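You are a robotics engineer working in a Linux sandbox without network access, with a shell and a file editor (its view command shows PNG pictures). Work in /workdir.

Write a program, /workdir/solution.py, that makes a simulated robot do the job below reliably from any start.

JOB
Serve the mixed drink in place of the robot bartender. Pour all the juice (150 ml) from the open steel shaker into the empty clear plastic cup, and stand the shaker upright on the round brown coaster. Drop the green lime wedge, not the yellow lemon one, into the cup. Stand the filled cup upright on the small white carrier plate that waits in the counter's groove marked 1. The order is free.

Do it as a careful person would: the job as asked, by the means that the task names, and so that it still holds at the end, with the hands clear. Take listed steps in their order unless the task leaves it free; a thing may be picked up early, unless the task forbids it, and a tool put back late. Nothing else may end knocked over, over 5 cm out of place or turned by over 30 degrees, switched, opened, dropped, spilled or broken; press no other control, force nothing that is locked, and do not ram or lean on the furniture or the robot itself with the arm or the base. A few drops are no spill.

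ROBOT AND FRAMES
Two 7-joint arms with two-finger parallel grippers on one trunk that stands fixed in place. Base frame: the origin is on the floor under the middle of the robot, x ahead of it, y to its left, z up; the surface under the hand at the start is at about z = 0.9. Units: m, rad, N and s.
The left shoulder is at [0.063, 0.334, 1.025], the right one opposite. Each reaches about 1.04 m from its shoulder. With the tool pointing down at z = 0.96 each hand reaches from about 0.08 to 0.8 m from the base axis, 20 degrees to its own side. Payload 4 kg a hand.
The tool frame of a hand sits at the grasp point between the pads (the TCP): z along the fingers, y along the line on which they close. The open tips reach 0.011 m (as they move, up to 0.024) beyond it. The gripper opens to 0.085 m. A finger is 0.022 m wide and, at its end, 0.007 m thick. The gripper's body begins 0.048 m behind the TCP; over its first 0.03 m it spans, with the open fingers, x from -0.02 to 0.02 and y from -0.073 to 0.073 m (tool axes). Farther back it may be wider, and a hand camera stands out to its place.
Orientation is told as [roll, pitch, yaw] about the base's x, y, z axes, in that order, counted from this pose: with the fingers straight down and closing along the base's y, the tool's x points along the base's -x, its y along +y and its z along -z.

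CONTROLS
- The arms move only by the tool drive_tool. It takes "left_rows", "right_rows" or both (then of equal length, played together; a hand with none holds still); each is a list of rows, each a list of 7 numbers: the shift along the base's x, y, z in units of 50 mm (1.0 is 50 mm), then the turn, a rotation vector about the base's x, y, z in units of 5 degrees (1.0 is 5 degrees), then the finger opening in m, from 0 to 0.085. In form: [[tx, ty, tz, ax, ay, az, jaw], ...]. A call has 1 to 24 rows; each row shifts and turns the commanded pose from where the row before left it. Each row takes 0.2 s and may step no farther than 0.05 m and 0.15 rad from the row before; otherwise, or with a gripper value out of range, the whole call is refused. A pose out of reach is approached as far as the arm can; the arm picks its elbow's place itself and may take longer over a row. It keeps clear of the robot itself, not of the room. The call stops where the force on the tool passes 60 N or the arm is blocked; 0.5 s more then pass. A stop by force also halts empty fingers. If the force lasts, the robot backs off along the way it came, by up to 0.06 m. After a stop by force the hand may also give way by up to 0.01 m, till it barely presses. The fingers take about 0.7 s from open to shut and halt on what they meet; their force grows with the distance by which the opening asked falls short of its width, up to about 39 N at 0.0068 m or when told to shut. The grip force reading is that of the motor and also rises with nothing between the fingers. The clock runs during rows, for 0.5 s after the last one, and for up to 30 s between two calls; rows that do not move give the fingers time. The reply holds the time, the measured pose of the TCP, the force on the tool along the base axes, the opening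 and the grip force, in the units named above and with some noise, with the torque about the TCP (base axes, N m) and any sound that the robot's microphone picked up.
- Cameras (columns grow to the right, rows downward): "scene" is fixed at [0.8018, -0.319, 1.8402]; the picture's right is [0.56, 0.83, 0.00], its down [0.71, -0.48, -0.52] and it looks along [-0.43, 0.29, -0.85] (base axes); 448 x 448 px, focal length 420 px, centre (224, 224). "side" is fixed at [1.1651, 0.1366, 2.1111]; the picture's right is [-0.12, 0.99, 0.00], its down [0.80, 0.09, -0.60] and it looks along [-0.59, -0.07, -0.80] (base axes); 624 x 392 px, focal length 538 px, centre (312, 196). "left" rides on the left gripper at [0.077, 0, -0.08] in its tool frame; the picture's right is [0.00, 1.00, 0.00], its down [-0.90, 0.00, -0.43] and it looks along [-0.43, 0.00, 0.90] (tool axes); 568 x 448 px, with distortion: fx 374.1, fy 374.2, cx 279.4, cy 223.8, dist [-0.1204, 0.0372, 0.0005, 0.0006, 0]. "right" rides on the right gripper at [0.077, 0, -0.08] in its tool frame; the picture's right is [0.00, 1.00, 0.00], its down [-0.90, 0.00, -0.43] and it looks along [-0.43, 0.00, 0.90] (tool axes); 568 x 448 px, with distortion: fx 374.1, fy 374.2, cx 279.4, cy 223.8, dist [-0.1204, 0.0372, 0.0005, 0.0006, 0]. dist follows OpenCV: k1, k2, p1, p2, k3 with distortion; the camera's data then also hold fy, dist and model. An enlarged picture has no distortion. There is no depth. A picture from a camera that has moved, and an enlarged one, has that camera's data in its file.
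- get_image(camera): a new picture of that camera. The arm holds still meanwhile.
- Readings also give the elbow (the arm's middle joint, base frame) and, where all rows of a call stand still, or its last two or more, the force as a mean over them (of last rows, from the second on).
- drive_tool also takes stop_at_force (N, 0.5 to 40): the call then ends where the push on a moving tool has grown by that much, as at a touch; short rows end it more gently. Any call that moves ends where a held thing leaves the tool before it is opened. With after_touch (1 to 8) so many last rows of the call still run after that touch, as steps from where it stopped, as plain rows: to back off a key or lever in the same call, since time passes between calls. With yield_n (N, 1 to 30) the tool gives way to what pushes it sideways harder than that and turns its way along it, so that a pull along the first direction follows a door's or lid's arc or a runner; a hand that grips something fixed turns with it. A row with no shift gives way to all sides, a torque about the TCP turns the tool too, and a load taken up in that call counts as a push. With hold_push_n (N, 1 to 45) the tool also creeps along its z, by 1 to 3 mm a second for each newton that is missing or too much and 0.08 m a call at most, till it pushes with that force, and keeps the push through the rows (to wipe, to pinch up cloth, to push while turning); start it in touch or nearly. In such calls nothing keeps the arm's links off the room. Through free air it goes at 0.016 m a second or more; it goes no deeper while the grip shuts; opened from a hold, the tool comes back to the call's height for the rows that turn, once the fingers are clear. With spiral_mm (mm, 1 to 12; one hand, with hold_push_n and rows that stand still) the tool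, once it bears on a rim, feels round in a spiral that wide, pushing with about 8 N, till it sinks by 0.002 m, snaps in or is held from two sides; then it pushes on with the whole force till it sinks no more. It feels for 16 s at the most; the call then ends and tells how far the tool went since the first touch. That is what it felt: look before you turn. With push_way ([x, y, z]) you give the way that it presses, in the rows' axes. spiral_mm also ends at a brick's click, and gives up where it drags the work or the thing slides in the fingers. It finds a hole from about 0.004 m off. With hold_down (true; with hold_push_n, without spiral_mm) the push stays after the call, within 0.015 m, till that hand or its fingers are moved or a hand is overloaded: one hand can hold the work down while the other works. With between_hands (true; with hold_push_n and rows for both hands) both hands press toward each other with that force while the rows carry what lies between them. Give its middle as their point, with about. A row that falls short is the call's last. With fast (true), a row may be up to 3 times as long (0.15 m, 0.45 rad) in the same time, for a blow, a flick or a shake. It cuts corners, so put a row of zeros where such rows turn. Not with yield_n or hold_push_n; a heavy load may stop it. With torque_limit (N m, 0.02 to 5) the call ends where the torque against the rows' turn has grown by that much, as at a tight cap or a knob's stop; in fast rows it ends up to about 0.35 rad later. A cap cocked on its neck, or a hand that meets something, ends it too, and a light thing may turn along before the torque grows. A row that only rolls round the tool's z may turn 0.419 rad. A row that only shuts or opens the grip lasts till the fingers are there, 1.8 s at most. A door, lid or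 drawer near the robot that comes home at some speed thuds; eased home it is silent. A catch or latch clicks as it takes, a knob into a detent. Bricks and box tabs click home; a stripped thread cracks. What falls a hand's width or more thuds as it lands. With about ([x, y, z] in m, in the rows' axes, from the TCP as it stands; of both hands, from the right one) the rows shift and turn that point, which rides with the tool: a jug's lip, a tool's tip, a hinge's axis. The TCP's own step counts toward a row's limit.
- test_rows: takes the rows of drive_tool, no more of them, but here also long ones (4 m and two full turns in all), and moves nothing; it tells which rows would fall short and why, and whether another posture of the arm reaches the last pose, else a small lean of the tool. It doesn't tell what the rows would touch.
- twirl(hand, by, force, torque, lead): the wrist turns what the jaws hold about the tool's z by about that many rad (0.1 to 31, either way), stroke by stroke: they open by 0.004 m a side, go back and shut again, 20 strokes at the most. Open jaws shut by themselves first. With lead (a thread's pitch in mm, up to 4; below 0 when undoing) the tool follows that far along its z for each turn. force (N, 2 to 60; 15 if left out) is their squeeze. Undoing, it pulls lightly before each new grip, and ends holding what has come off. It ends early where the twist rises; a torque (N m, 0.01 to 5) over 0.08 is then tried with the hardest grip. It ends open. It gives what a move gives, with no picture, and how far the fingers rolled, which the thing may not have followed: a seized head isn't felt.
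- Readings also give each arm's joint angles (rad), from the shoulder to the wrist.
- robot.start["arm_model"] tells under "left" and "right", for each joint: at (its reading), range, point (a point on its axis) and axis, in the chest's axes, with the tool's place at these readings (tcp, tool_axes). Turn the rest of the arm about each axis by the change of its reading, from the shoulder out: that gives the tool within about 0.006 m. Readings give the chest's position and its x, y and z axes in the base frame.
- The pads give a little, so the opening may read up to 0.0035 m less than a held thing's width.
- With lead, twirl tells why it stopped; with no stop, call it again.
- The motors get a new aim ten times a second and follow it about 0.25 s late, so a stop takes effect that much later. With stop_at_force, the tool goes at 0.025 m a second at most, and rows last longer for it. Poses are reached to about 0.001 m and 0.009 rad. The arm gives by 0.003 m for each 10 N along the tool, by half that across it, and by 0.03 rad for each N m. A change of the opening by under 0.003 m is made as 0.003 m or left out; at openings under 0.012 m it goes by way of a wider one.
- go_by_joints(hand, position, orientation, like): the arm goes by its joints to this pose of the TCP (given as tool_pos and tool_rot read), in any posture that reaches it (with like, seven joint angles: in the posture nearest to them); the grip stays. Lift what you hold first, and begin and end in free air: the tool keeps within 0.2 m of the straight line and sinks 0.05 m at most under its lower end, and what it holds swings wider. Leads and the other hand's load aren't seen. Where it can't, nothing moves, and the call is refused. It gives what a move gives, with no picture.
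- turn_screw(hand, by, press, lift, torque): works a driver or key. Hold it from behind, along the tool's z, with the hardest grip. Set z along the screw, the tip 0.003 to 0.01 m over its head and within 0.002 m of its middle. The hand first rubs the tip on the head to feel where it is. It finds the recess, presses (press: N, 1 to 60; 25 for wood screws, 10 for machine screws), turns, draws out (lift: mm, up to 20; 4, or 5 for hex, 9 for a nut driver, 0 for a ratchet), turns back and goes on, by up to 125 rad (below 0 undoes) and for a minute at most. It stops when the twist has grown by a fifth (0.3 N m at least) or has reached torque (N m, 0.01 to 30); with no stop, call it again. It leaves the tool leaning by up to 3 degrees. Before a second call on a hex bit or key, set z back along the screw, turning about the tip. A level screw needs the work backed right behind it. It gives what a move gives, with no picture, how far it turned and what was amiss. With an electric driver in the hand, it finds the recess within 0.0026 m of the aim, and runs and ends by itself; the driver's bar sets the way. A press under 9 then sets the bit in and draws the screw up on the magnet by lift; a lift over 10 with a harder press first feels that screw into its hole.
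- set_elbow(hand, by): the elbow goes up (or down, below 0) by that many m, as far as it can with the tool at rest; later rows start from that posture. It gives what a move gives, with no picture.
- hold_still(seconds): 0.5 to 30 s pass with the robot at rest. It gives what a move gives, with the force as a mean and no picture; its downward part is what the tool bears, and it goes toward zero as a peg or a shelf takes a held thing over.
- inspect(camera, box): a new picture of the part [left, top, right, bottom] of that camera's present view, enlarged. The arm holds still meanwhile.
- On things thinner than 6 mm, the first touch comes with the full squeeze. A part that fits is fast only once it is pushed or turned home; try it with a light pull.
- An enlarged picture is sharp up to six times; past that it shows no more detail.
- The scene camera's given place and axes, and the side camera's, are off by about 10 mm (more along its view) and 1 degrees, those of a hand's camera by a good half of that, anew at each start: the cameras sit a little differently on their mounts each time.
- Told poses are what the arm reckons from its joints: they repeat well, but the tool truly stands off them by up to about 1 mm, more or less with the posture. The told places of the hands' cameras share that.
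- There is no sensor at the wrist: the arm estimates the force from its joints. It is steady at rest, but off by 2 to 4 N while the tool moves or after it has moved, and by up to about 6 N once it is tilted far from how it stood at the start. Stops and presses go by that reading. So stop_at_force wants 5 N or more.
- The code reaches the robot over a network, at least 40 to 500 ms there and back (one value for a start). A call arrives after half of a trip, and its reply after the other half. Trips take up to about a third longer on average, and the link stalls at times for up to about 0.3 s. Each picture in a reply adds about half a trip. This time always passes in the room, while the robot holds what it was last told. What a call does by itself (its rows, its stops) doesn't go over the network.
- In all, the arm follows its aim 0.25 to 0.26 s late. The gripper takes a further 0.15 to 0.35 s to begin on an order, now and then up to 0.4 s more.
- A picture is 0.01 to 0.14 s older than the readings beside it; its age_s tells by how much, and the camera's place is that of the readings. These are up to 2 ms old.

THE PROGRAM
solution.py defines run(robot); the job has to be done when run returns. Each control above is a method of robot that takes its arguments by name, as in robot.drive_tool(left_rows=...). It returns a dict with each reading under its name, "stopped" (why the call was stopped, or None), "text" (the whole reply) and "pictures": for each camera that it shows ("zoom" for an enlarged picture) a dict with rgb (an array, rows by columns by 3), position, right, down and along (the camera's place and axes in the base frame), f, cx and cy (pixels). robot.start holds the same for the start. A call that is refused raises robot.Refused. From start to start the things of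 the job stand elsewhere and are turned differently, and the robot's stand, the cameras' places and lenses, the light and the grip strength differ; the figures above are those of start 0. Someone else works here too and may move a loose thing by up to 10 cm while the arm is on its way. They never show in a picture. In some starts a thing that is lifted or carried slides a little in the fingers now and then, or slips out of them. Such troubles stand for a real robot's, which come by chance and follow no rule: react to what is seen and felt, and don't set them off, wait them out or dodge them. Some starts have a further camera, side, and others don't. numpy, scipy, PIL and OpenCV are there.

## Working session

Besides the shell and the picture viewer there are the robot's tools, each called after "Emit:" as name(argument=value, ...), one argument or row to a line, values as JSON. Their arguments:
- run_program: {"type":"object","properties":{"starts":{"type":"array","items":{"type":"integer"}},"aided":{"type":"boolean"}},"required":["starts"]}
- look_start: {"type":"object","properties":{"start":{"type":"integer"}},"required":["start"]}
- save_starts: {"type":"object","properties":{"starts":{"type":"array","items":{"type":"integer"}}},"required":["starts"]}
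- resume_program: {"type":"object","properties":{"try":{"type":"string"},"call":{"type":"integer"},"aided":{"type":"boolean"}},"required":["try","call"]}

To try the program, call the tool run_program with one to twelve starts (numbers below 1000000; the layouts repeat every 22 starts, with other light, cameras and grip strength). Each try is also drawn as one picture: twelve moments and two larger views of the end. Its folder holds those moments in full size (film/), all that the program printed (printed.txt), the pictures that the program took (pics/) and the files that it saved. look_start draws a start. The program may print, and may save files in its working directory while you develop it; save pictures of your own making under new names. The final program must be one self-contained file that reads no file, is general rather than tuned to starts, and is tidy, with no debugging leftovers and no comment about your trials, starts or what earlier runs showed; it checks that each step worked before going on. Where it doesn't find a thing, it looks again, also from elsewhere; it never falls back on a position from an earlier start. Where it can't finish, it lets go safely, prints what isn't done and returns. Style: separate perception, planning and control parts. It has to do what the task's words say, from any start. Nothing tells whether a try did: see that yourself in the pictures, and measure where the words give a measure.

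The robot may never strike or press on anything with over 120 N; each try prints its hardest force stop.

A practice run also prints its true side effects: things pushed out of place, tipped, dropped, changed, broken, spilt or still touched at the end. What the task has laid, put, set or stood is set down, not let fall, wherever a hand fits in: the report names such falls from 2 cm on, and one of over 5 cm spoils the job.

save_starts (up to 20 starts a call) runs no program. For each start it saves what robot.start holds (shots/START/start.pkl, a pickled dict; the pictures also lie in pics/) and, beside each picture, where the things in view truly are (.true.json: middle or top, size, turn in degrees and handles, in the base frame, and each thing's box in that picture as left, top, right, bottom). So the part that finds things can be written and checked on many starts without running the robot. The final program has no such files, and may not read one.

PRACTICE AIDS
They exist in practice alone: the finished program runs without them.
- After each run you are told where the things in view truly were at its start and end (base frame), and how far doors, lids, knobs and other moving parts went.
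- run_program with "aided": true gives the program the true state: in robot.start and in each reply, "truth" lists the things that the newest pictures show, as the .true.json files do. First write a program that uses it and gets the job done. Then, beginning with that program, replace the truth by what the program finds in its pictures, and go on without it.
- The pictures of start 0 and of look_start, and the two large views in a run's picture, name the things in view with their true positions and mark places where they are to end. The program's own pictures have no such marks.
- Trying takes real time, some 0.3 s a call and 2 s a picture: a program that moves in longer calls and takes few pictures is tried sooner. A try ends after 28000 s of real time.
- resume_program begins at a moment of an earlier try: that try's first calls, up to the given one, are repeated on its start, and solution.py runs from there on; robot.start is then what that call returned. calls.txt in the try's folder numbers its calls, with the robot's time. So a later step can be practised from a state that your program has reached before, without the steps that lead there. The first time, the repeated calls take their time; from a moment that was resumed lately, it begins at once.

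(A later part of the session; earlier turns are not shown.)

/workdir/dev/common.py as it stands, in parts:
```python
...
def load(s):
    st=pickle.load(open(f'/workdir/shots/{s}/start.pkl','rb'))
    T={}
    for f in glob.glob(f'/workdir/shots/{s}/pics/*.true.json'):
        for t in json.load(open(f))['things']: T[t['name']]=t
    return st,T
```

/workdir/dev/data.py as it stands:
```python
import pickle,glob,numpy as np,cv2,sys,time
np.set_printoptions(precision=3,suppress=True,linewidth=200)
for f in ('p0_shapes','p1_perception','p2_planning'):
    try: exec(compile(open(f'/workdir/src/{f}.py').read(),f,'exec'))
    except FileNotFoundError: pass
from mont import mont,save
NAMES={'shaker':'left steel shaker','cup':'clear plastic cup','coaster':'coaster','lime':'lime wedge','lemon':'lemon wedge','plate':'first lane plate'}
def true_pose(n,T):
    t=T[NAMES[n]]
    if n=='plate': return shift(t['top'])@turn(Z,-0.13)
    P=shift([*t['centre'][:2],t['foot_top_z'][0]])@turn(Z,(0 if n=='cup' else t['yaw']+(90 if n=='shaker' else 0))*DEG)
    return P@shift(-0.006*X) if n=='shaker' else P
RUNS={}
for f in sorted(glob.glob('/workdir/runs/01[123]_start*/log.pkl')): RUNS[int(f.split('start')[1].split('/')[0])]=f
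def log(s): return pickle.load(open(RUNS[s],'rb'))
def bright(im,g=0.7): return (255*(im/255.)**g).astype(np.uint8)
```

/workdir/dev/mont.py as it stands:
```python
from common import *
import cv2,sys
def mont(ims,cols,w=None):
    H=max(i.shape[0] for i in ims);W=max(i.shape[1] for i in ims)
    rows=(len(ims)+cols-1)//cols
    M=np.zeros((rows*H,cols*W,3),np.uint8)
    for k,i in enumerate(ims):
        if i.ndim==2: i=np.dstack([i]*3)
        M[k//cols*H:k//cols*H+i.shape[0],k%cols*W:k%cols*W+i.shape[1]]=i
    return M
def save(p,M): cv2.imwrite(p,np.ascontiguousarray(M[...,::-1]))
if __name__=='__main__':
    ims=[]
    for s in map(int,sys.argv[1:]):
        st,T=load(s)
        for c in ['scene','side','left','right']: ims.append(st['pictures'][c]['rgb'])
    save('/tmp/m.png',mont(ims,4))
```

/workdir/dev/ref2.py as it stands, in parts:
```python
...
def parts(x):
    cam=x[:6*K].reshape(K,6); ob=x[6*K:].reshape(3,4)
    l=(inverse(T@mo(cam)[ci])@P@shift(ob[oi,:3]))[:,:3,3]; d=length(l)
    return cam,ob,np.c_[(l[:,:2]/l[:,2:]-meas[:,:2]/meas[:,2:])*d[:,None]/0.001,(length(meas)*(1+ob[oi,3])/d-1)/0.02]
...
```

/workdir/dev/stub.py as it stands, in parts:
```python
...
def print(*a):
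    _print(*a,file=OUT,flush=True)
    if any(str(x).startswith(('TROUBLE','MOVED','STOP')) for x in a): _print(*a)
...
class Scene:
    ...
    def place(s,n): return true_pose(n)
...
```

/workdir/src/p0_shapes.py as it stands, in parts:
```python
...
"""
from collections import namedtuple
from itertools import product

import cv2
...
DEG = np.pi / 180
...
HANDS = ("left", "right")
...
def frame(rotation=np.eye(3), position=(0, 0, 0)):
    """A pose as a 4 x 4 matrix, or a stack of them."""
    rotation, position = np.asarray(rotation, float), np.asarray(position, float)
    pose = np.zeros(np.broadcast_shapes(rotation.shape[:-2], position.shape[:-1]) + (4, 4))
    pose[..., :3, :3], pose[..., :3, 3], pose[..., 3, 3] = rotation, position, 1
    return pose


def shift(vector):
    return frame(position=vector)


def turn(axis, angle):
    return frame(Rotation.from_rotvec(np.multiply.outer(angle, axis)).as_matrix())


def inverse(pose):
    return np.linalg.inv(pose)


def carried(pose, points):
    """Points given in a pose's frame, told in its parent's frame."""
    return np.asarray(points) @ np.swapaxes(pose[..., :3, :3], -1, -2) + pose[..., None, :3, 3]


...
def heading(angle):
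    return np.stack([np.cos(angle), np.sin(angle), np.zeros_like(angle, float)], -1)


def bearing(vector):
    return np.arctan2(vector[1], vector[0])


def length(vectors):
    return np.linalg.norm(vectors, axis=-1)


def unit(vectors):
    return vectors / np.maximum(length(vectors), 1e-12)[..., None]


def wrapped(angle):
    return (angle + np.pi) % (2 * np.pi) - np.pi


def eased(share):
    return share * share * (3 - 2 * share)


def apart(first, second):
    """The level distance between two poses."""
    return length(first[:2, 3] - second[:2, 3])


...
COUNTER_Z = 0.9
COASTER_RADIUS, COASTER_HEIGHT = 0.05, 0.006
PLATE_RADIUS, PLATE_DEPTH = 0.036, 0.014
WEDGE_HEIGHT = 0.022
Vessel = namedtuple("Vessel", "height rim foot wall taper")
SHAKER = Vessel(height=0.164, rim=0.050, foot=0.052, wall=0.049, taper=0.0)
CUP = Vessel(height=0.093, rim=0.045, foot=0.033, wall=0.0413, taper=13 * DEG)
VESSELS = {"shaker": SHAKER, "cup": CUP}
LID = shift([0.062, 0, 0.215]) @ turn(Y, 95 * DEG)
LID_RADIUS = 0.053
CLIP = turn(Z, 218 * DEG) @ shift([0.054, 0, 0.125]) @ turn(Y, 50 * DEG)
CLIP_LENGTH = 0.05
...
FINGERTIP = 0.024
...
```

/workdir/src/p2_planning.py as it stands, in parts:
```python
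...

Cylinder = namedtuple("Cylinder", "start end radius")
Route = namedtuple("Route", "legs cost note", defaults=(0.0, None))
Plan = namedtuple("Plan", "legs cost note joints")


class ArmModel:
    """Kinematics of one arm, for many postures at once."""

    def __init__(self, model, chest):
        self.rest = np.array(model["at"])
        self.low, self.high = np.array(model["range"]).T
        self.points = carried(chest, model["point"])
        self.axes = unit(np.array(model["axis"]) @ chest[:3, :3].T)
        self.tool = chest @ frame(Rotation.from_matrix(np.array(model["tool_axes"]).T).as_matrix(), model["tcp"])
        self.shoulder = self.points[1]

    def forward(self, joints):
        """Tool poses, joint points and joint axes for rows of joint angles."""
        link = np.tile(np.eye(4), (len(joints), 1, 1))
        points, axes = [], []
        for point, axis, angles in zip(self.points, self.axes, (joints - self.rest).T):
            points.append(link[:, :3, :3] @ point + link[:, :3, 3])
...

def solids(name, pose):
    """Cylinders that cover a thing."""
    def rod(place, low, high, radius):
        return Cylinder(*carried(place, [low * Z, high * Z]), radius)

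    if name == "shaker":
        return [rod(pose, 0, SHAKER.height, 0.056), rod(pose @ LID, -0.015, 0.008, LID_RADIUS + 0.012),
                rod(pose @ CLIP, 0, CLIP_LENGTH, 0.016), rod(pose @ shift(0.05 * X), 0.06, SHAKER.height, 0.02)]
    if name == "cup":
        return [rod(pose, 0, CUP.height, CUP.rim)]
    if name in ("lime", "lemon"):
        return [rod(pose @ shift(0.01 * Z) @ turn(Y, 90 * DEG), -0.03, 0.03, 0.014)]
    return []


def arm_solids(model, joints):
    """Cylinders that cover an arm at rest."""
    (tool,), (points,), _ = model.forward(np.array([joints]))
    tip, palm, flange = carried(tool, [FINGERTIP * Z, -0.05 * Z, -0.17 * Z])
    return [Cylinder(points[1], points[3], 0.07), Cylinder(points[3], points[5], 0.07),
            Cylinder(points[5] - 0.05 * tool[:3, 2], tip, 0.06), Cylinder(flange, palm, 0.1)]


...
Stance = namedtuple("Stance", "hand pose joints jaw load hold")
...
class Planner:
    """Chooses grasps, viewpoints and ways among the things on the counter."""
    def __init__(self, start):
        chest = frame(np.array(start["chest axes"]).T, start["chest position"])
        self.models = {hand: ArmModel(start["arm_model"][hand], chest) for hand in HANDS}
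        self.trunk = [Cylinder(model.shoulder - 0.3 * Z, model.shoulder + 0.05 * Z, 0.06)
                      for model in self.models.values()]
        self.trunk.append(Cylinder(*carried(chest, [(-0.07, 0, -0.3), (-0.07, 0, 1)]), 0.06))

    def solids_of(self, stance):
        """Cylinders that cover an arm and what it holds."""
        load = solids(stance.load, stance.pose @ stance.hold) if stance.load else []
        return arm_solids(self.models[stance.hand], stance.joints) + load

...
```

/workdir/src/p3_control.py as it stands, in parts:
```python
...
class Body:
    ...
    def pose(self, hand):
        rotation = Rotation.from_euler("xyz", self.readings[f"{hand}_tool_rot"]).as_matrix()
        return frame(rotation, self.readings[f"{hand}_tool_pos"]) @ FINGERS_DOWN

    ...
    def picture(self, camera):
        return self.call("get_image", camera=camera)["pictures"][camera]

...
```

View /tmp/m.png

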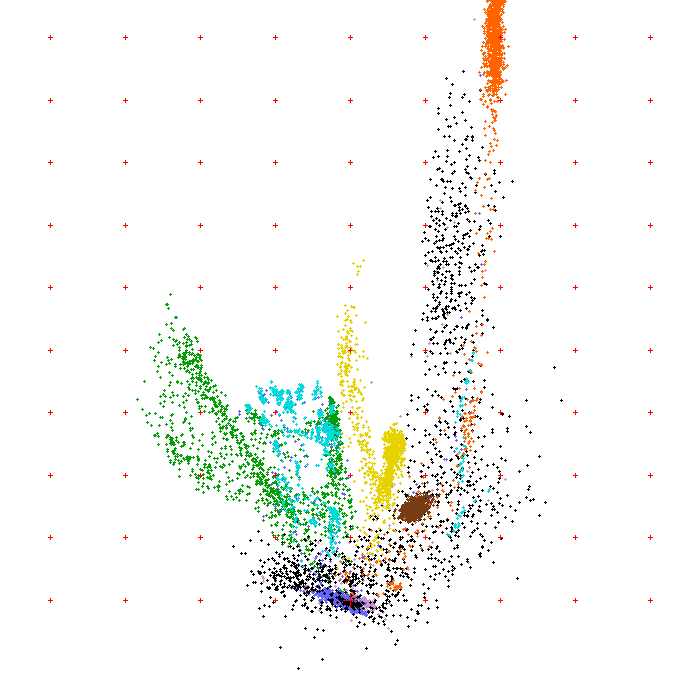

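```bash
cd /workdir; python3 - <<'E'
p='src/p0_shapes.py'; s=open(p).read()
s=s.replace("from collections import namedtuple\n","from collections import namedtuple\nfrom copy import copy\n")
s=s.replace("SHAKER = Vessel(height=0.164, rim=0.050, foot=0.052, wall=0.049, taper=0.0)","SHAKER = Vessel(height=0.157, rim=0.0485, foot=0.052, wall=0.048, taper=0.0)")
s=s.replace("CUP = Vessel(height=0.093, rim=0.045, foot=0.033, wall=0.0413, taper=13 * DEG)","CUP = Vessel(height=0.092, rim=0.042, foot=0.028, wall=0.0415, taper=13 * DEG)")
s=s.replace('''def eased(share):''','''def grid(*axes):
    return np.stack(np.meshgrid(*axes, indexing="ij"), -1).reshape(-1, len(axes))


def span(reach, step):
    return np.arange(-round(reach / step), round(reach / step) + 1) * step


def eased(share):''')
s+='''
Cylinder = namedtuple("Cylinder", "start end radius")


def rod(pose, low, high, radius):
    return Cylinder(*carried(pose, [low * Z, high * Z]), radius)


def solids(name, pose):
    """Cylinders that cover a thing."""
    if name == "shaker":
        lid, tab = pose @ LID, pose @ LID @ turn(Y, -90 * DEG)
        return [rod(pose, 0, SHAKER.height + 0.005, 0.055), rod(pose @ shift(0.05 * X), 0.06, SHAKER.height, 0.02),
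                rod(lid, -0.015, 0.012, LID_RADIUS + 0.004), rod(tab, LID_RADIUS, LID_RADIUS + 0.018, 0.014),
                rod(pose @ CLIP, 0, CLIP_LENGTH, 0.016)]
    if name == "cup":
        return [rod(pose, 0, CUP.height, CUP.rim + 0.003)]
    if name in WEDGES:
        return [rod(pose @ shift(0.01 * Z) @ turn(Y, 90 * DEG), -0.03, 0.03, 0.014)]
    return []
'''
s=s.replace("WEDGE_HEIGHT = 0.022\n",'WEDGES, WEDGE_HEIGHT = ("lime", "lemon"), 0.02\n')
open(p,'w').write(s)
p='src/p2_planning.py'; s=open(p).read()
s=s.replace('Cylinder = namedtuple("Cylinder", "start end radius")\n','')
a=s.index("def solids(name"); b=s.index("def arm_solids"); s=s[:a]+s[b:]
open(p,'w').write(s)
E
cat > src/p1_perception.py <<'E'


# ======================================================================================================
# Perception
# ======================================================================================================

WORK_MIDDLE, WORK_REACH = np.array([0.48, 0.08]), np.array([0.4, 0.62])
YAWS = np.arange(-180, 180) * DEG


def blurred(image, sigma):
    return cv2.GaussianBlur(image, (0, 0), sigma)


class View:
    """A picture freed of distortion, with its camera's place and maps of its edges, colours and clear parts."""

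    def __init__(self, picture, mounting=None):
        axes = Rotation.from_matrix(np.c_[picture["right"], picture["down"], picture["along"]]).as_matrix()
        self.place = frame(axes, picture["position"]) @ (np.eye(4) if mounting is None else mounting)
        self.eye, self.slack = self.place[:3, 3], (1.5 if mounting is None else 0.3) * DEG
        self.focal, border = picture["f"], 24
        lens = np.array([[self.focal, 0, picture["cx"]], [0, picture.get("fy", self.focal), picture["cy"]], Z])
        self.centre = lens[:2, 2] + border
        plain = np.array([[self.focal, 0, self.centre[0]], [0, self.focal, self.centre[1]], Z])
        rgb = np.asarray(picture["rgb"], np.float32)
        maps = cv2.initUndistortRectifyMap(lens, np.array(picture.get("dist", np.zeros(5))), None, plain,
                                           (rgb.shape[1] + 2 * border, rgb.shape[0] + 2 * border), cv2.CV_32F)
        self.clear = cv2.remap(np.ones(rgb.shape[:2], np.float32), *maps, cv2.INTER_NEAREST)
        self.rgb = blurred(np.maximum(cv2.remap(rgb, *maps, cv2.INTER_CUBIC, borderMode=cv2.BORDER_REFLECT), 0), 1.0)

        # Edges are kept by their doubled angle, so that steps and thin lines of either contrast count alike.
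        rows, columns = np.gradient(self.rgb, axis=(0, 1))
        doubled = np.dstack([(columns ** 2 - rows ** 2).sum(2), 2 * (columns * rows).sum(2)])
        energy = blurred((columns ** 2 + rows ** 2).sum(2), 2.0)
        self.edges = blurred(doubled, 1.0) / (energy + 1.5 * np.median(energy) + 0.05)[..., None]
        self.rough_edges = blurred(self.edges, 2.5)

    def pixels(self, points):
        local = (points - self.eye) @ self.place[:3, :3]
        return np.clip(self.centre + self.focal * local[..., :2] / np.maximum(local[..., 2:], 1e-6), -9999, 9999)

    def on_level(self, pixels, z):
        """Where the rays through pixels meet a level plane."""
        rays = np.c_[(pixels - self.centre) / self.focal, np.ones(len(pixels))] @ self.place[:3, :3].T
        return (self.eye + rays * (z - self.eye[2]) / np.minimum(rays[:, 2:], -0.01))[:, :2]

    def sample(self, image, points):
        """An image's values where it shows the points, which come in rows."""
        return cv2.remap(image, self.pixels(points).astype(np.float32), None, cv2.INTER_LINEAR)

    def past(self, screens):
        """This view with the parts left out that some cylinders cover."""
        view = copy(self)
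        view.clear = self.clear.copy()
        for start, end, radius in screens:
            across = heading(np.arange(16) * 22.5 * DEG) @ np.linalg.svd([end - start])[2][::-1]
            points = (np.linspace(start, end, 8)[:, None] + radius * across).reshape(-1, 3)
            points = points[(points - self.eye) @ self.place[:3, 2] > 0.01]
            if len(points):
                cv2.fillConvexPoly(view.clear, cv2.convexHull(self.pixels(points).astype(np.int32)), 0)
        return view

    def fit(self, poses, outline, rough=False):
        """For each pose, how well the picture's edges run along the outline: about 1 if they do, else about 0."""
        first, second = carried(poses, outline[:, 0]), carried(poses, outline[:, 1])
        across, down = np.moveaxis(unit(self.pixels(second) - self.pixels(first)), -1, 0)
        edges = self.sample(self.rough_edges if rough else self.edges, (first + second) / 2)
        clear = self.sample(self.clear, first)
        agreement = clear * (edges[..., 0] * (down ** 2 - across ** 2) - edges[..., 1] * 2 * across * down)
        return agreement.sum(1) / np.sqrt(len(outline) * np.maximum(clear.sum(1), 0.3 * len(outline)))

    def tinted(self, name):
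        """Where the picture has a thing's colour, judged against the counter's."""
        tones = np.log(self.rgb + 6) @ np.float32([[1, 0, 0], [-1, 1, 1], [0, -1, 0]])
        counter = grid(np.arange(0.26, 0.8, 0.015), np.arange(-0.5, 0.7, 0.015), [COUNTER_Z])[None]
        shown = self.sample(tones, counter)[self.sample(self.clear, counter) > 0.9]
        red, yellow, light = np.moveaxis(tones - np.median(shown if len(shown) > 9 else tones.reshape(-1, 3), 0), -1, 0)
        coloured, green = (yellow > 0.18) & (light > -1.4), red < 0.07 - 0.11 * yellow
        tints = {"lime": coloured & green,
                 "lemon": coloured & ~green & (red < 0.3) & (red < 0.38 * yellow),
                 "coaster": coloured & (red > 0.38 * yellow) & (red < 0.36) & (yellow < 0.6),
                 "juice": coloured & (red > 0.3) & (yellow > 0.9),
                 "shaker": light < -0.55}
        return np.float32(tints[name]) * self.clear

    def tinted_share(self, name, points):
        """For rows of points, the share of those in clear view that have a thing's colour."""
        shown = np.maximum(self.sample(self.clear, points).sum(1), 0.15 * points.shape[1])
        return self.sample(self.tinted(name), points).sum(1) / shown


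def ring(radius, z, count, first=0, last=360):
    """An arc as an outline. An outline is a row of short dashes, each given by its two ends."""
    angles = first + (last - first) * (np.arange(count)[:, None] + (0.45, 0.55)) / count
    return heading(angles * DEG) * radius + z * Z


def stroke(start, end, count):
    """A straight edge as an outline."""
    return start + (np.arange(count)[:, None, None] + [[0.45], [0.55]]) / count * np.subtract(end, start)


def mirrored(*outlines):
    return np.vstack([*outlines, np.vstack(outlines) * (1, -1, 1)])


def disc(radius, z):
    return np.vstack([ring(share * radius, z, count)[:, 0] for share, count in ((0.4, 5), (0.85, 11))])


def climb(merit, guess, steps):
    """The nearest peak of a function that rates rows of parameters, and its height."""
    moves = grid(*[(0, -1, 1)] * len(guess)) * steps
    for scale in (1, 0.5, 0.25):
        for _ in range(8):
            merits = merit(guess + scale * moves)
            guess = guess + scale * moves[np.argmax(merits)]
            if np.argmax(merits) == 0:
                break
    return guess, merits.max()


def peaks(merit, rows, steps, count):
    """Some peaks of a function and their heights, climbed from rows that rate best roughly and lie well apart."""
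    merits = np.concatenate([merit(part, rough=True) for part in np.array_split(rows, len(rows) // 4000 + 1)])
    for _ in range(count):
        guess = rows[np.argmax(merits)]
        merits[length((rows - guess) / steps) < 6] = -np.inf
        yield climb(merit, guess, steps)


def highest(rated):
    return max(rated, key=lambda pair: pair[1])


def mounting_of(views, tools):
    """How a hand's camera sits off its told place, judged by where it shows the open fingers, and how surely."""
    inner, outer, near, far, tip, heel = 0.0424, 0.05, 0.0099, -0.0105, 0.0092, -0.0259
    pads = mirrored(stroke((near, inner + 0.001, tip), (near, outer - 0.001, tip), 8),
                    stroke((near - 0.002, inner, tip), (far + 0.005, inner, tip + 0.0013), 10),
                    stroke((far, inner, tip - 0.005), (far, inner, heel + 0.002), 16),
                    stroke((near, outer, tip - 0.001), (near, outer, heel + 0.001), 12),
                    stroke((near, inner + 0.003, heel), (near, outer - 0.001, heel), 4))

    def mountings(rows):
        return shift(rows[..., :3]) @ turn(Z, rows[..., 3])

    def merit(rows, rough=False):
        return np.mean([view.fit(view.place @ inverse(view.place @ mountings(rows)) @ tool, pads, rough)
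                        for view, tool in zip(views, tools)], 0)

    rows = grid(span(0.018, 0.001), span(0.018, 0.001), span(0.03, 0.0025), [0])
    best, quality = highest(peaks(merit, rows, [0.0003, 0.0003, 0.0007, 0.2 * DEG], 6))
    return mountings(best), quality


# A round thing is placed by its core, which looks the same however it is turned; its marks tell the turn.
Round = namedtuple("Round", "level core marks face least")
Sighting = namedtuple("Sighting", "spot spread turns")
ROUND_THINGS = {
    "shaker": Round(COUNTER_Z, np.vstack([ring(SHAKER.rim, 0.156, 40), ring(SHAKER.foot, 0.0025, 16)]),
                    np.vstack([carried(LID, ring(LID_RADIUS - 0.001, 0, 32)),
                               carried(LID, mirrored(stroke((-0.056, 0.0118, 0), (-0.069, 0.0118, 0), 2),
                                                     stroke((-0.07, 0, 0), (-0.07, 0.011, 0), 2))),
                               carried(CLIP, mirrored(stroke((0, 0.0077, 0.006), (0, 0.0077, 0.038), 10)))]),
                    disc(SHAKER.rim, SHAKER.height), 0.45),
    "cup": Round(COUNTER_Z, np.vstack([ring(CUP.rim, 0.0907, 36), ring(0.0405, 0.077, 16), ring(0.025, 0.0025, 14)]),
                 None, None, 0.45),
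    "coaster": Round(COUNTER_Z, ring(COASTER_RADIUS + 0.0005, 0.004, 40), None,
                     disc(COASTER_RADIUS, COASTER_HEIGHT), 0.45),
    "plate": Round(COUNTER_Z - PLATE_DEPTH,
                   np.vstack([ring(0.0402, PLATE_DEPTH, 20, 95, 265), ring(PLATE_RADIUS, 0.001, 20, 75, 285),
                              ring(0.055, 0.0165, 14, -33, 33)]),
                   np.vstack([mirrored(stroke((0, 0.0403, 0), (0.12, 0.0403, 0), 6)),  # the groove's sides
                              mirrored(stroke((-0.166, 0.0052, 0), (-0.135, 0.0052, 0), 6)),  # the stem of the 1
                              stroke((-0.1762, -0.017, 0), (-0.1762, 0.017, 0), 6)]) + PLATE_DEPTH * Z,
                   None, 0.6),
}


def spread_of(view, point):
    """How far off a place that this view tells may be."""
    ray = view.eye - point
    return view.slack * length(ray) ** 2 / max(ray[2], 0.01)


def find_round(view, name, middle, reach, level=None):
    """The best match of a round thing in a patch of the counter, and how well it fits."""
    thing = ROUND_THINGS[name]
    level = level or thing.level
    top = level + thing.core[..., 2].max()
    pixel = length(view.eye - (*np.clip(view.eye[:2], middle - reach, middle + reach), top)) / view.focal
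    spots = middle + grid(*(span(extent, max(3.5 * pixel, 0.002)) for extent in reach))

    def poses(rows):
        return shift(np.c_[rows, np.full(len(rows), level)])

    def likely(rows):
        shown = view.sample(view.clear, carried(poses(rows), thing.core[::6, 0])).mean(1) > 0.25
        return shown if thing.face is None else shown & (view.tinted_share(name, carried(poses(rows), thing.face)) > 0.5)

    spots = np.vstack([part[likely(part)] for part in np.array_split(spots, len(spots) // 30000 + 1)])
    if not len(spots):
        return None, 0.0
    spot, quality = highest(peaks(lambda rows, rough=False: view.fit(poses(rows), thing.core, rough),
                                  spots, [1.5 * pixel] * 2, 5))
    turns = np.cos(YAWS) if thing.marks is None else view.fit(poses([spot]) @ turn(Z, YAWS), thing.marks)
    return Sighting(spot, spread_of(view, (*spot, top)), turns), quality


def find_wedge(view, name, middle, reach, level=None):
    """The best blob of a wedge's colour in a patch of the counter, and how near it comes to a wedge's size."""
    z = (level or COUNTER_Z) + WEDGE_HEIGHT / 2
    mask = ndimage.binary_opening(ndimage.binary_closing(view.tinted(name), iterations=2))
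    blobs, _ = ndimage.label(mask)
    rated = [(None, 0.0)]
    for rows, columns in ndimage.value_indices(blobs, ignore_value=0).values():
        points = view.on_level(np.c_[columns, rows], z)
        if len(points) < 30 or (np.abs(points.mean(0) - middle) > reach).any():
            continue
        axes = np.linalg.eigh(np.cov(points.T))[1]
        low, high = np.percentile(points @ axes, (1, 99), axis=0)
        sizes, spot = (high - low) / (0.024, 0.052), axes @ (low + high) / 2
        sighting = Sighting(spot, 2 * spread_of(view, (*spot, z)), np.cos(2 * (YAWS - bearing(axes[:, 1]))))
        rated.append((sighting, np.minimum(sizes, 1 / sizes).prod()))
    return highest(rated)


def hold_of(view, name, tool, grip):
    """How a vessel now sits in the fingers that pinched its wall, and how surely: it may have slid and swung."""
    hold, pads = inverse(grip), shift(0.006 * Z)
    facing = bearing(carried(grip @ inverse(tool), [view.eye])[0]) / DEG
    vessel = VESSELS[name]
    outline = np.vstack([ring(vessel.rim, vessel.height - 0.001, 60), ring(vessel.foot, 0.002, 24, facing - 60, facing + 60)])

    def holds(rows):
        slide, swing, roll, twist = np.moveaxis(rows, -1, 0)
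        return pads @ turn(Y, swing) @ turn(X, roll) @ turn(Z, twist) @ inverse(pads) @ shift(np.multiply.outer(slide, Z)) @ hold

    def merit(rows, rough=False):
        return view.fit(tool @ holds(rows), outline, rough) - 0.02 * (length(rows[:, 2:] / (2 * DEG, 3 * DEG))) ** 2

    rows = grid(np.arange(-0.008, 0.036, 0.002), span(18, 1) * DEG, span(3, 1.5) * DEG, span(3, 3) * DEG)
    best, quality = highest(peaks(merit, rows, [0.0008, 0.4 * DEG, 0.4 * DEG, 0.8 * DEG], 5))
    return holds(best), quality, best
E
cd dev; cat >> data.py <<'E'
def finger_solids(tool,width):
    ends=[((0,width/2+.003,FINGERTIP-.13*width),(0,width/2+.003,-.03),.0135),((0,width/2+.012,.004-.13*width),(0,width/2+.016,-.04),.016),((0,width/2+.012,-.03),(0,.06,-.065),.02)]
    return [Cylinder(*carried(tool,np.array([a,b])*(1,side,1)),r) for a,b,r in ends for side in (-1,1)]
_PL={}
def models(s):
    if s not in _PL: _PL[s]=Planner(pickle.load(open(f'/workdir/shots/{s}/start.pkl','rb')))
    return _PL[s]
MOUNT=pickle.load(open('/workdir/dev/mount.pkl','rb'))
def view_of(s,e,own_load=True):
    h=e['camera']; v=View(e['picture'],MOUNT.get((s,h))); sc=[]
    for k,st in e['stances'].items():
        st=Stance(*st)
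        if st.load=='shaker': st=st._replace(hold=st.hold)
        sc+=finger_solids(st.pose,st.jaw)+(solids(st.load,st.pose@st.hold) if st.load and own_load else []) if k==h else models(s).solids_of(st)
    return v.past(sc)
def draw(v,items,g=.7):
    im=bright(np.clip(v.rgb,0,255),g); im=(im*(0.6+0.4*v.clear[...,None])).astype(np.uint8)
    for P,o,c in items:
        for p in v.pixels(carried(P,o.mean(1))).round().astype(int): cv2.circle(im,tuple(p.tolist()),1,c,-1)
    return im
E
cat > det.py <<'E'
from data import *
from multiprocessing import Pool
cv2.setNumThreads(1)
def one(s):
  out=[]
  for i,e in enumerate(log(s)):
    if not e['tag'].startswith(('examine','close_in','survey','add_lime')) and not (e['tag']=='pour' and e['camera']=='right'): continue
    if s in(17,18) and 22<i<48: continue
    v0=view_of(s,e); T=e['truth']; loads=[x[4] for x in e['stances'].values()]
    for n in NAMES:
      if NAMES[n] not in T or n in loads: continue
      P=true_pose(n,T); sh=true_pose('shaker',T)
      v=v0 if n=='shaker' or 'shaker' in loads else v0.past(solids('shaker',sh))
      glob=e['tag']=='survey'
      if not glob and (NAMES[n] not in e['fresh']): continue
      if n=='lime' and ('serve' in e['tag'] or 'put' in e['tag'] or e['tag']=='pour'): continue
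      t=time.time(); f=find_wedge if n in WEDGES else find_round
      sg,q=f(v,n,*((WORK_MIDDLE,WORK_REACH) if glob else (P[:2,3],np.array([.12,.12]))),level=P[2,3] if n in VESSELS else None)
      pts=carried(P,ROUND_THINGS[n].core[:,0] if n in ROUND_THINGS else disc(.025,.01))[None]; vis=v.sample(v.clear,pts).mean()
      err=length(sg.spot-P[:2,3]) if sg else 9; ye=wrapped(YAWS[np.argmax(sg.turns)]-bearing(P[:3,0])) if sg else 0
      if n in WEDGES: ye=wrapped(2*ye)/2
      out.append(dict(s=s,i=i,n=n,cam=e['camera'],tag=e['tag'],q=q,err=err,ye=ye/DEG,vis=vis,spread=spread_of(v,pts[0].mean(0)),sg=sg,t=time.time()-t,d=length(v.eye-pts[0].mean(0))))
  return out
if __name__=='__main__':
  with Pool(2) as p: R=sum(p.map(one,sorted(RUNS),1),[])
  pickle.dump(R,open('det.pkl','wb'))
E
cat > rep.py <<'E'
from data import *
R=pickle.load(open('det.pkl','rb')); pc=lambda a,p:np.percentile(a,p).round(2).tolist() if len(a) else None
for n in NAMES:
  for g in ('fixed','survey','near'):
    r=[x for x in R if x['n']==n and g==('fixed' if x['cam'] not in HANDS else 'survey' if x['tag']=='survey' else 'near') and (g!='near' or x['spread']<.005)]
    ok=lambda x:x['err']<(0.05 if g=='fixed' else 0.006+2*x['spread']+(.006 if n in WEDGES else 0))
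    good=[x for x in r if ok(x) and x['vis']>.7]; miss=[x for x in r if not ok(x) and x['vis']>.7]; false=[x['q'] for x in r if not ok(x)]
    print(n,g,'good',len(good),'q',pc([x['q'] for x in good],[0,5,50]),'mm',pc([x['err']*1e3 for x in good],[50,95,100]),'yaw',pc([abs(x['ye']) for x in good],[50,95,100]) if n not in('cup','coaster') else '','miss',[(x['s'],x['i']) for x in miss][:5],len(miss),'false',np.sort(false)[-3:].round(2),'t',round(np.mean([x['t'] for x in r]),2))
E
export OMP_NUM_THREADS=1 OPENBLAS_NUM_THREADS=1; time python3 det.py && python3 rep.py
```

```text
shaker fixed good 46 q [0.47, 0.64, 0.85] mm [14.54, 35.07, 42.64] yaw [1.0, 46.0, 56.0] miss [(7, 5), (8, 5), (15, 4)] 3 false [0.32 0.4  0.53] t 0.11
shaker survey good 28 q [0.64, 0.7, 1.02] mm [2.18, 4.38, 4.75] yaw [1.0, 4.9, 23.0] miss [(4, 2), (4, 13)] 2 false [0.35 0.44 0.48] t 0.27
shaker near good 70 q [0.43, 0.71, 0.97] mm [1.65, 3.82, 4.39] yaw [1.0, 2.0, 150.0] miss [(7, 29), (21, 13)] 2 false [0.25 0.26 0.34] t 0.05
cup fixed good 28 q [0.64, 0.64, 0.74] mm [14.27, 39.2, 46.97] yaw  miss [(1, 5), (3, 4), (4, 5), (4, 16), (5, 5)] 22 false [0.71 0.74 0.75] t 0.2
cup survey good 38 q [0.71, 0.75, 1.04] mm [2.39, 5.01, 7.01] yaw  miss [(10, 0), (15, 2)] 2 false [0.85 0.85 0.87] t 0.3
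cup near good 178 q [0.47, 0.59, 0.82] mm [1.66, 5.93, 10.77] yaw  miss [] 0 false [0.4  0.41 0.42] t 0.08
coaster fixed good 48 q [1.2, 1.23, 1.37] mm [13.27, 29.51, 44.1] yaw  miss [] 0 false [] t 0.04
coaster survey good 37 q [0.94, 0.98, 1.15] mm [3.3, 6.61, 6.99] yaw  miss [] 0 false [0. 0. 0.] t 0.1
coaster near good 29 q [0.84, 0.93, 1.06] mm [1.7, 5.22, 9.89] yaw  miss [] 0 false [0.   0.09 0.39] t 0.02
lime fixed good 44 q [0.57, 0.61, 0.85] mm [11.29, 25.84, 28.55] yaw [1.5, 8.0, 14.0] miss [(10, 4), (15, 4)] 2 false [0.6  0.7  0.91] t 0.01
lime survey good 50 q [0.63, 0.73, 0.85] mm [4.67, 9.21, 10.38] yaw [1.0, 7.2, 15.0] miss [(17, 13), (17, 20)] 2 false [0.34 0.55 0.55] t 0.01
lime near good 66 q [0.06, 0.69, 0.85] mm [5.81, 15.06, 20.8] yaw [2.0, 6.75, 18.0] miss [(21, 14)] 1 false [0.09 0.18 0.55] t 0.01
lemon fixed good 37 q [0.58, 0.68, 0.78] mm [13.17, 27.16, 32.59] yaw [1.0, 6.2, 8.0] miss [] 0 false [] t 0.01
lemon survey good 39 q [0.73, 0.79, 0.87] mm [3.75, 11.37, 16.9] yaw [2.0, 8.2, 15.0] miss [] 0 false [0.2  0.26 0.27] t 0.01
lemon near good 66 q [0.51, 0.56, 0.77] mm [6.05, 11.16, 17.31] yaw [4.0, 11.75, 16.0] miss [] 0 false [0.63 0.65 0.77] t 0.01
plate fixed good 45 q [0.74, 0.78, 0.99] mm [12.81, 30.72, 45.24] yaw [0.55, 2.45, 3.45] miss [(3, 5), (10, 4), (11, 5), (19, 5), (21, 5)] 5 false [0.87 0.89 0.89] t 0.14
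plate survey good 39 q [1.06, 1.13, 1.26] mm [3.09, 6.72, 8.29] yaw [0.45, 0.55, 1.45] miss [] 0 false [0.83 0.83 0.86] t 0.19
plate near good 77 q [0.53, 0.66, 1.21] mm [1.79, 6.16, 7.43] yaw [0.55, 2.75, 166.45] miss [(0, 39), (8, 39), (16, 39), (19, 39), (21, 39)] 5 false [0.82 0.82 0.85] t 0.04
real	1m36.242s
user	3m6.201s
sys	0m2.835s
```

```bash
cd /workdir/dev; export OMP_NUM_THREADS=1 OPENBLAS_NUM_THREADS=1; cat > hold.py <<'E'
from data import *
from multiprocessing import Pool
cv2.setNumThreads(1)
def one(s):
  out=[]
  for i,e in enumerate(log(s)):
    h=e['camera']
    if h not in HANDS: continue
    st=Stance(*e['stances'][h]); n=st.load
    if n not in VESSELS or NAMES[n] not in e['fresh']: continue
    v=view_of(s,e,False); t=time.time(); H,q,b=hold_of(v,n,st.pose,inverse(st.hold)); W=st.pose@H; T=e['truth'][NAMES[n]]
    c=carried(W,[{'shaker':(0.006,0,0.082),'cup':(0,0,0.0465)}[n]])[0]; err=1000*(T['centre']-c)@st.pose[:3,:3]
    out.append((n,s,i,q,err,np.arccos(W[2,2])/DEG-T['tilt'],b*[1e3,57.3,57.3,57.3],time.time()-t,H))
  return out
with Pool(2) as p: R=sum(p.map(one,sorted(RUNS),1),[])
ims=[]
for n in VESSELS:
    r=[x for x in R if x[0]==n]; E=np.array([[*x[4],x[5]] for x in r])
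    print(n,len(r),'q',np.percentile([x[3] for x in r],[0,5,50]),'mean',E.mean(0),'sd',E.std(0),'max',np.abs(E).max(0),'par',np.median([x[6] for x in r],0),np.mean([x[7] for x in r]))
    for x in sorted(r,key=lambda x:-length(x[4]))[:3]:
        print('  ',x[1:3],round(x[3],2),x[4],round(x[5],1),x[6]); e=log(x[1])[x[2]]; V=VESSELS[n]
        ims.append(draw(view_of(x[1],e,False),[(e['stances'][e['camera']][1]@x[8],np.vstack([ring(V.rim,V.height-.001,60),ring(V.foot,.002,40)]),(0,255,0))]))
save('/tmp/m.png',mont(ims,3))
E
python3 hold.py; python3 - <<'E'
from data import *
L=log(17)
for e in L[-5:-2]:
    print(e['n'],e['camera'],e['tag'],*[(e['stances'][h][1][:3,3],e['stances'][h][2]) for h in HANDS])
R=pickle.load(open('det.pkl','rb'))
print([(x['s'],round(x['err']*1e3,1),round(x['ye'])) for x in R if x['n']=='lime' and x['tag']=='close_in/pick/add_lime'].__repr__().replace('np.float64',''))
E
grep -rh "test_rows" -l ../runs/*/calls.txt | head -3
```

```text
shaker 149 q [0.301 0.63  0.738] mean [ 1.218 -0.325 -2.321  0.112] sd [1.266 1.237 2.112 0.761] max [ 5.679  3.721 10.152  2.359] par [3.2 0.9 0.1 0. ] 0.20413531393012743
   (14, 18) 0.83 [  3.561   1.259 -10.152] 0.2 [ 9.8  1.3  0.3 -3.8]
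   (16, 18) 0.73 [ 3.237  0.183 -8.751] 0.5 [10.4  1.8  0.4  2.6]
   (11, 22) 0.73 [ 2.088  0.141 -8.173] -0.1 [ 6.   1.  -0.3  2. ]
cup 68 q [0.698 0.742 0.918] mean [ 0.07  -0.051 -0.201 -0.027] sd [1.315 0.659 2.987 0.607] max [ 4.039  2.842 19.824  2.079] par [-0.6  -0.05 -0.1   0.1 ] 0.19576377728406122
   (10, 34) 0.72 [  3.999  -1.034 -19.824] -0.1 [19.4 -0.9 -1.2  2.6]
   (18, 63) 0.79 [ 4.039 -2.842 -3.902] 2.1 [ 9.6 -4.5 -1.   0. ]
   (15, 34) 0.77 [-3.349  1.349  2.68 ] 0.7 [-4.6  1.9  1.1 -3.2]
79 side survey (array([0.3  , 0.66 , 1.241]), array([-0.976, -0.059,  0.04 ,  1.381, -0.096,  1.398,  0.487])) (array([ 0.3  , -0.662,  1.239]), array([ 0.182, -0.173,  0.977,  1.415,  0.127,  1.382,  0.3  ]))
81 left examine/pour (array([0.554, 0.36 , 1.078]), array([-0.602,  0.302, -0.415,  1.518, -0.271,  1.115,  0.262])) (array([ 0.301, -0.661,  1.239]), array([ 0.182, -0.175,  0.974,  1.415,  0.131,  1.382,  0.297]))
83 scene _run_module_as_main (array([0.194, 0.139, 1.259]), array([-0.414, -0.602, -0.719,  1.412, -0.185,  1.805,  0.18 ])) (array([ 0.301, -0.661,  1.239]), array([ 0.182, -0.173,  0.974,  1.415,  0.131,  1.382,  0.298]))
[(0, (4.3), -2), (1, (4.0), -1), (3, (2.7), -1), (4, (4.6), 0), (4, (4.3), 2), (5, (5.0), 3), (6, (3.4), 0), (7, (2.9), 1), (8, (4.3), 3), (9, (4.1), -2), (10, (3.2), -2), (11, (3.7), 1), (12, (6.2), 2), (13, (3.4), -2), (14, (6.3), 2), (15, (5.2), -2), (16, (3.4), 0), (17, (4.7), 3), (18, (4.0), 1), (19, (5.4), -3), (20, (5.0), 2), (21, (2.8), 1)]
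../runs/004_start2/calls.txt
```

View /tmp/m.png

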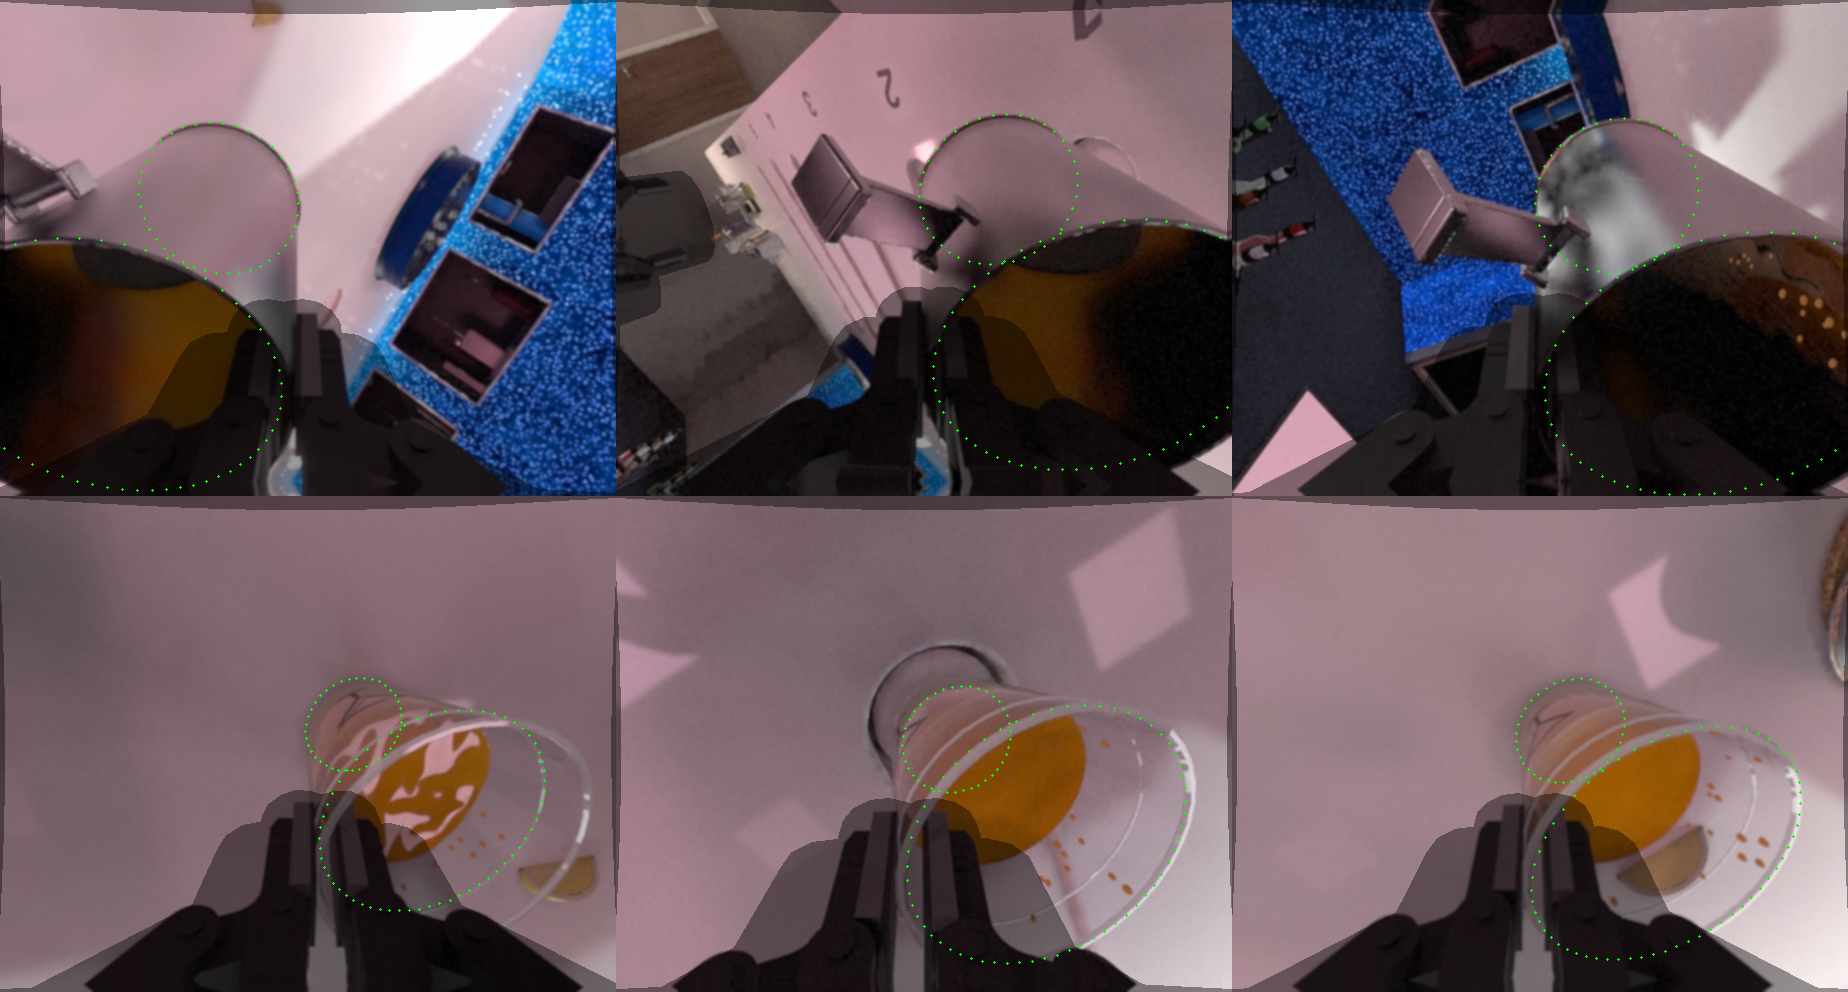

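```bash
cd /workdir; python3 - <<'E'
p='src/p1_perception.py'; s=open(p).read()
a=s.index("def hold_of(")
s=s[:a]+'''HELD_RINGS = {"shaker": ring(RR, 0.1565, 60), "cup": np.vstack([ring(CUP.rim, 0.091, 48), ring(CR, CZ, 30)])}


def hold_of(view, name, tool, grip):
    """How a vessel now sits in the fingers that pinched its wall, and how surely: it may have slid and swung."""
    pads, facing = shift(0.006 * Z), bearing(carried(grip @ inverse(tool), [view.eye])[0]) / DEG
    outline = np.vstack([HELD_RINGS[name], ring(VESSELS[name].foot, 0.002, 24, facing - 60, facing + 60)])

    def holds(rows):
        swung = turn(Y, rows[..., 1]) @ turn(X, rows[..., 2])
        return pads @ swung @ shift(rows[..., :1] * Z) @ inverse(grip @ pads)

    def merit(rows, rough=False):
        return view.fit(tool @ holds(rows), outline, rough) - 0.02 * (rows[:, 2] / (2 * DEG)) ** 2

    rows = grid(np.arange(-0.008, 0.04, 0.0015), span(20, 1) * DEG, span(4.5, 1.5) * DEG)
    best, quality = highest(peaks(merit, rows, [0.0006, 0.4 * DEG, 0.4 * DEG], 5))
    return holds(best), quality, best
'''
open(p,'w').write(s)
E
cd dev; export OMP_NUM_THREADS=1 OPENBLAS_NUM_THREADS=1; sed -i 's/\[1e3,57.3,57.3,57.3\]/[1e3,57.3,57.3]/; s/\[:3\]:$/[:1]:/' hold.py; sed -i '2a import os; exec(os.environ.get("V",""))' data.py
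for v in "RR=.0485;CR=.0405;CZ=.077" "RR=.0475;CR=.0395;CZ=.0765"; do V=$v python3 hold.py; done; grep -i -m2 "row" ../runs/004_start2/printed.txt | cut -c1-700; grep -n -B1 -A4 test_rows ../runs/004_start2/solution.py | head -30
```

```text
shaker 149 q [0.28  0.594 0.702] mean [ 0.905 -0.373 -1.922  0.123] sd [0.731 1.253 1.955 0.904] max [3.262 3.735 8.048 2.388] par [3.4 0.8 0.1] 0.1460858591450941
   (18, 42) 0.64 [ 1.839 -0.62  -8.048] 1.0 [ 8.5 -0.6  0.8]
cup 68 q [0.614 0.636 0.79 ] mean [ 0.178 -0.039 -0.512  0.065] sd [1.208 0.67  1.641 0.858] max [4.729 1.963 3.977 3.984] par [-0.05 -0.1  -0.1 ] 0.17459808728274176
   (18, 63) 0.69 [ 4.729 -1.963 -3.977] 2.7 [ 9.25 -5.2  -0.1 ]
shaker 149 q [0.274 0.569 0.687] mean [ 1.017 -0.422 -3.354  0.146] sd [0.829 1.226 2.445 0.93 ] max [ 3.123  3.606 10.349  2.615] par [5.2 0.8 0.1] 0.14862766201864153
   (18, 42) 0.61 [  1.988  -0.711 -10.349] 1.0 [10.9 -0.7  0.7]
cup 68 q [0.565 0.625 0.794] mean [ 0.15  -0.036  0.146  0.18 ] sd [1.317 0.844 1.874 1.05 ] max [4.133 3.336 4.737 3.968] par [-1.175 -0.1   -0.05 ] 0.17585564010283528
   (18, 62) 0.71 [ 3.935 -3.336 -3.754] 1.9 [ 9.4 -4.3 -1.1]
{'stopped': None, 'text': 'left hand would fall short: row 2 (row 2: joint 6, 7 at its end (1 is at the shoulder); short by 0.722 m and 0.0 rad; no clear posture reaches the last pose from here)', 'left hand would fall short': 'row 2 (row 2: joint 6, 7 at its end (1 is at the shoulder); short by 0.722 m and 0.0 rad; no clear posture reaches the last pose from here)', 'truth': [{'name': 'left steel shaker', 'centre': [0.373, 0.29, 0.982], 'size': [0.105, 0.117, 0.164], 'yaw': -154.0, 'tilt': 0, 'foot_top_z': [0.9, 1.064]}, {'name': 'clear plastic cup', 'centre': [0.45, -0.125, 0.947], 'size': [0.092, 0.092, 0.093], 'yaw': -90.0, 'tilt':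 0, 'foot_top_z': [0.9, 0.993]}, {'name': 'coaster', 'cen
56-    b.move(h,[p[0],p[1],1.26],R,jaw=0.04)
57:    print(robot.test_rows(left_rows=[[0,0,-4,0,0,0,0.04],[20,0,0,0,0,0,0.04]]))
58-    b.pic(h)
59-    b.move(h,p+[0,0,0.04],R); b.pic(h); b.zoom('scene',ax,0.17); b.zoom('side',ax,0.17)
60-    b.move(h,p+[0,0,-0.015],R,v=0.05); b.grip(h,0); b.pic(h); b.zoom('scene',ax,0.17); b.zoom('side',ax,0.17); b.tell(S,S+' lid',S+' clip')
61-    print(robot.hold_still(seconds=1)['text'])
```

```bash
cd /workdir; python3 - <<'E'
p='src/p1_perception.py'; s=open(p).read()
s=s.replace('''    pads, facing = shift(0.006 * Z), bearing(carried(grip @ inverse(tool), [view.eye])[0]) / DEG
    outline = np.vstack([HELD_RINGS[name], ring(VESSELS[name].foot, 0.002, 24, facing - 60, facing + 60)])
''','''    vessel, pads, eye = VESSELS[name], shift(0.006 * Z), carried(grip @ inverse(tool), [view.eye])[0]
    low, high = WALL[name]
    edge = np.arccos(min((low + (high - low) * eye[2] / vessel.height) / length(eye[:2]), 1))
    flank = stroke(low * heading(edge), high * heading(edge) + vessel.height * Z, 14)[:NF]
    body = mirrored(flank, ring(FOOT[name], 0.002, 12, 0, edge / DEG))
    outline = np.vstack([HELD_RINGS[name], carried(turn(Z, bearing(eye)), body)])
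''').replace("ring(RR, 0.1565, 60)","ring(RR, RZ, 60)")
open(p,'w').write(s)
E
cd dev; export OMP_NUM_THREADS=1 OPENBLAS_NUM_THREADS=1
for v in "RR=.0495;RZ=.1565;NF=0;WALL={'shaker':(.05,.0485),'cup':(.027,.042)};FOOT={'shaker':.052,'cup':.027}" "RR=.0485;RZ=.158;NF=10;WALL={'shaker':(.05,.0485),'cup':(.027,.042)};FOOT={'shaker':.052,'cup':.027}"  "RR=.049;RZ=.1575;NF=10;WALL={'shaker':(.052,.0485),'cup':(.028,.042)};FOOT={'shaker':.052,'cup':.028}"; do V="CR=.0405;CZ=.077;$v" python3 hold.py; done
```

```text
shaker 149 q [0.286 0.559 0.687] mean [ 0.739 -0.327 -0.943  0.255] sd [0.83  1.154 1.896 0.888] max [3.248 3.836 6.35  2.512] par [2.2 1.1 0.1] 0.14963814716211102
   (4, 28) 0.67 [ 1.067  0.153 -6.35 ] 1.5 [ 4.6 -0.1  2.4]
cup 68 q [0.606 0.62  0.771] mean [-0.176 -0.067 -0.264  0.007] sd [1.156 0.691 1.528 0.993] max [4.333 2.304 3.922 4.027] par [-0.725  0.4   -0.2  ] 0.17932674464057474
   (18, 63) 0.68 [ 4.333 -1.574 -3.922] 2.3 [ 8.95 -4.8   0.3 ]
shaker 149 q [0.23  0.516 0.623] mean [ 0.718 -0.52  -3.351  0.142] sd [0.855 1.313 2.454 0.872] max [ 3.426  3.551 14.651  2.31 ] par [5.05 0.9  0.  ] 0.1816479663720867
   (7, 22) 0.63 [ 0.556  0.069 14.651] 1.2 [-6.65  2.6  -0.1 ]
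cup 68 q [0.599 0.624 0.777] mean [-0.248 -0.008 -0.644  0.089] sd [1.34  0.655 2.895 1.094] max [ 4.465  1.876 20.294  4.477] par [-0.8  0.5 -0.2] 0.2055132038453046
   (4, 45) 0.63 [  3.176  -1.356 -20.294] 1.1 [18.85 -2.   -1.4 ]
shaker 149 q [0.263 0.503 0.635] mean [ 0.974 -0.278 -2.46   0.24 ] sd [0.811 1.084 1.804 1.01 ] max [4.078 4.008 7.673 2.913] par [3.55 0.9  0.2 ] 0.18137359939165562
   (18, 42) 0.56 [ 1.955 -0.506 -7.673] 1.1 [ 8.05 -0.7   0.9 ]
cup 68 q [0.623 0.647 0.814] mean [ 0.139 -0.018 -0.559 -0.066] sd [1.063 0.577 1.601 0.707] max [4.72  1.865 3.881 2.67 ] par [-0.2 -0.1  0. ] 0.20309360588298125
   (18, 63) 0.69 [ 4.72  -1.865 -3.881] 2.7 [ 9.1 -5.2  0. ]
```

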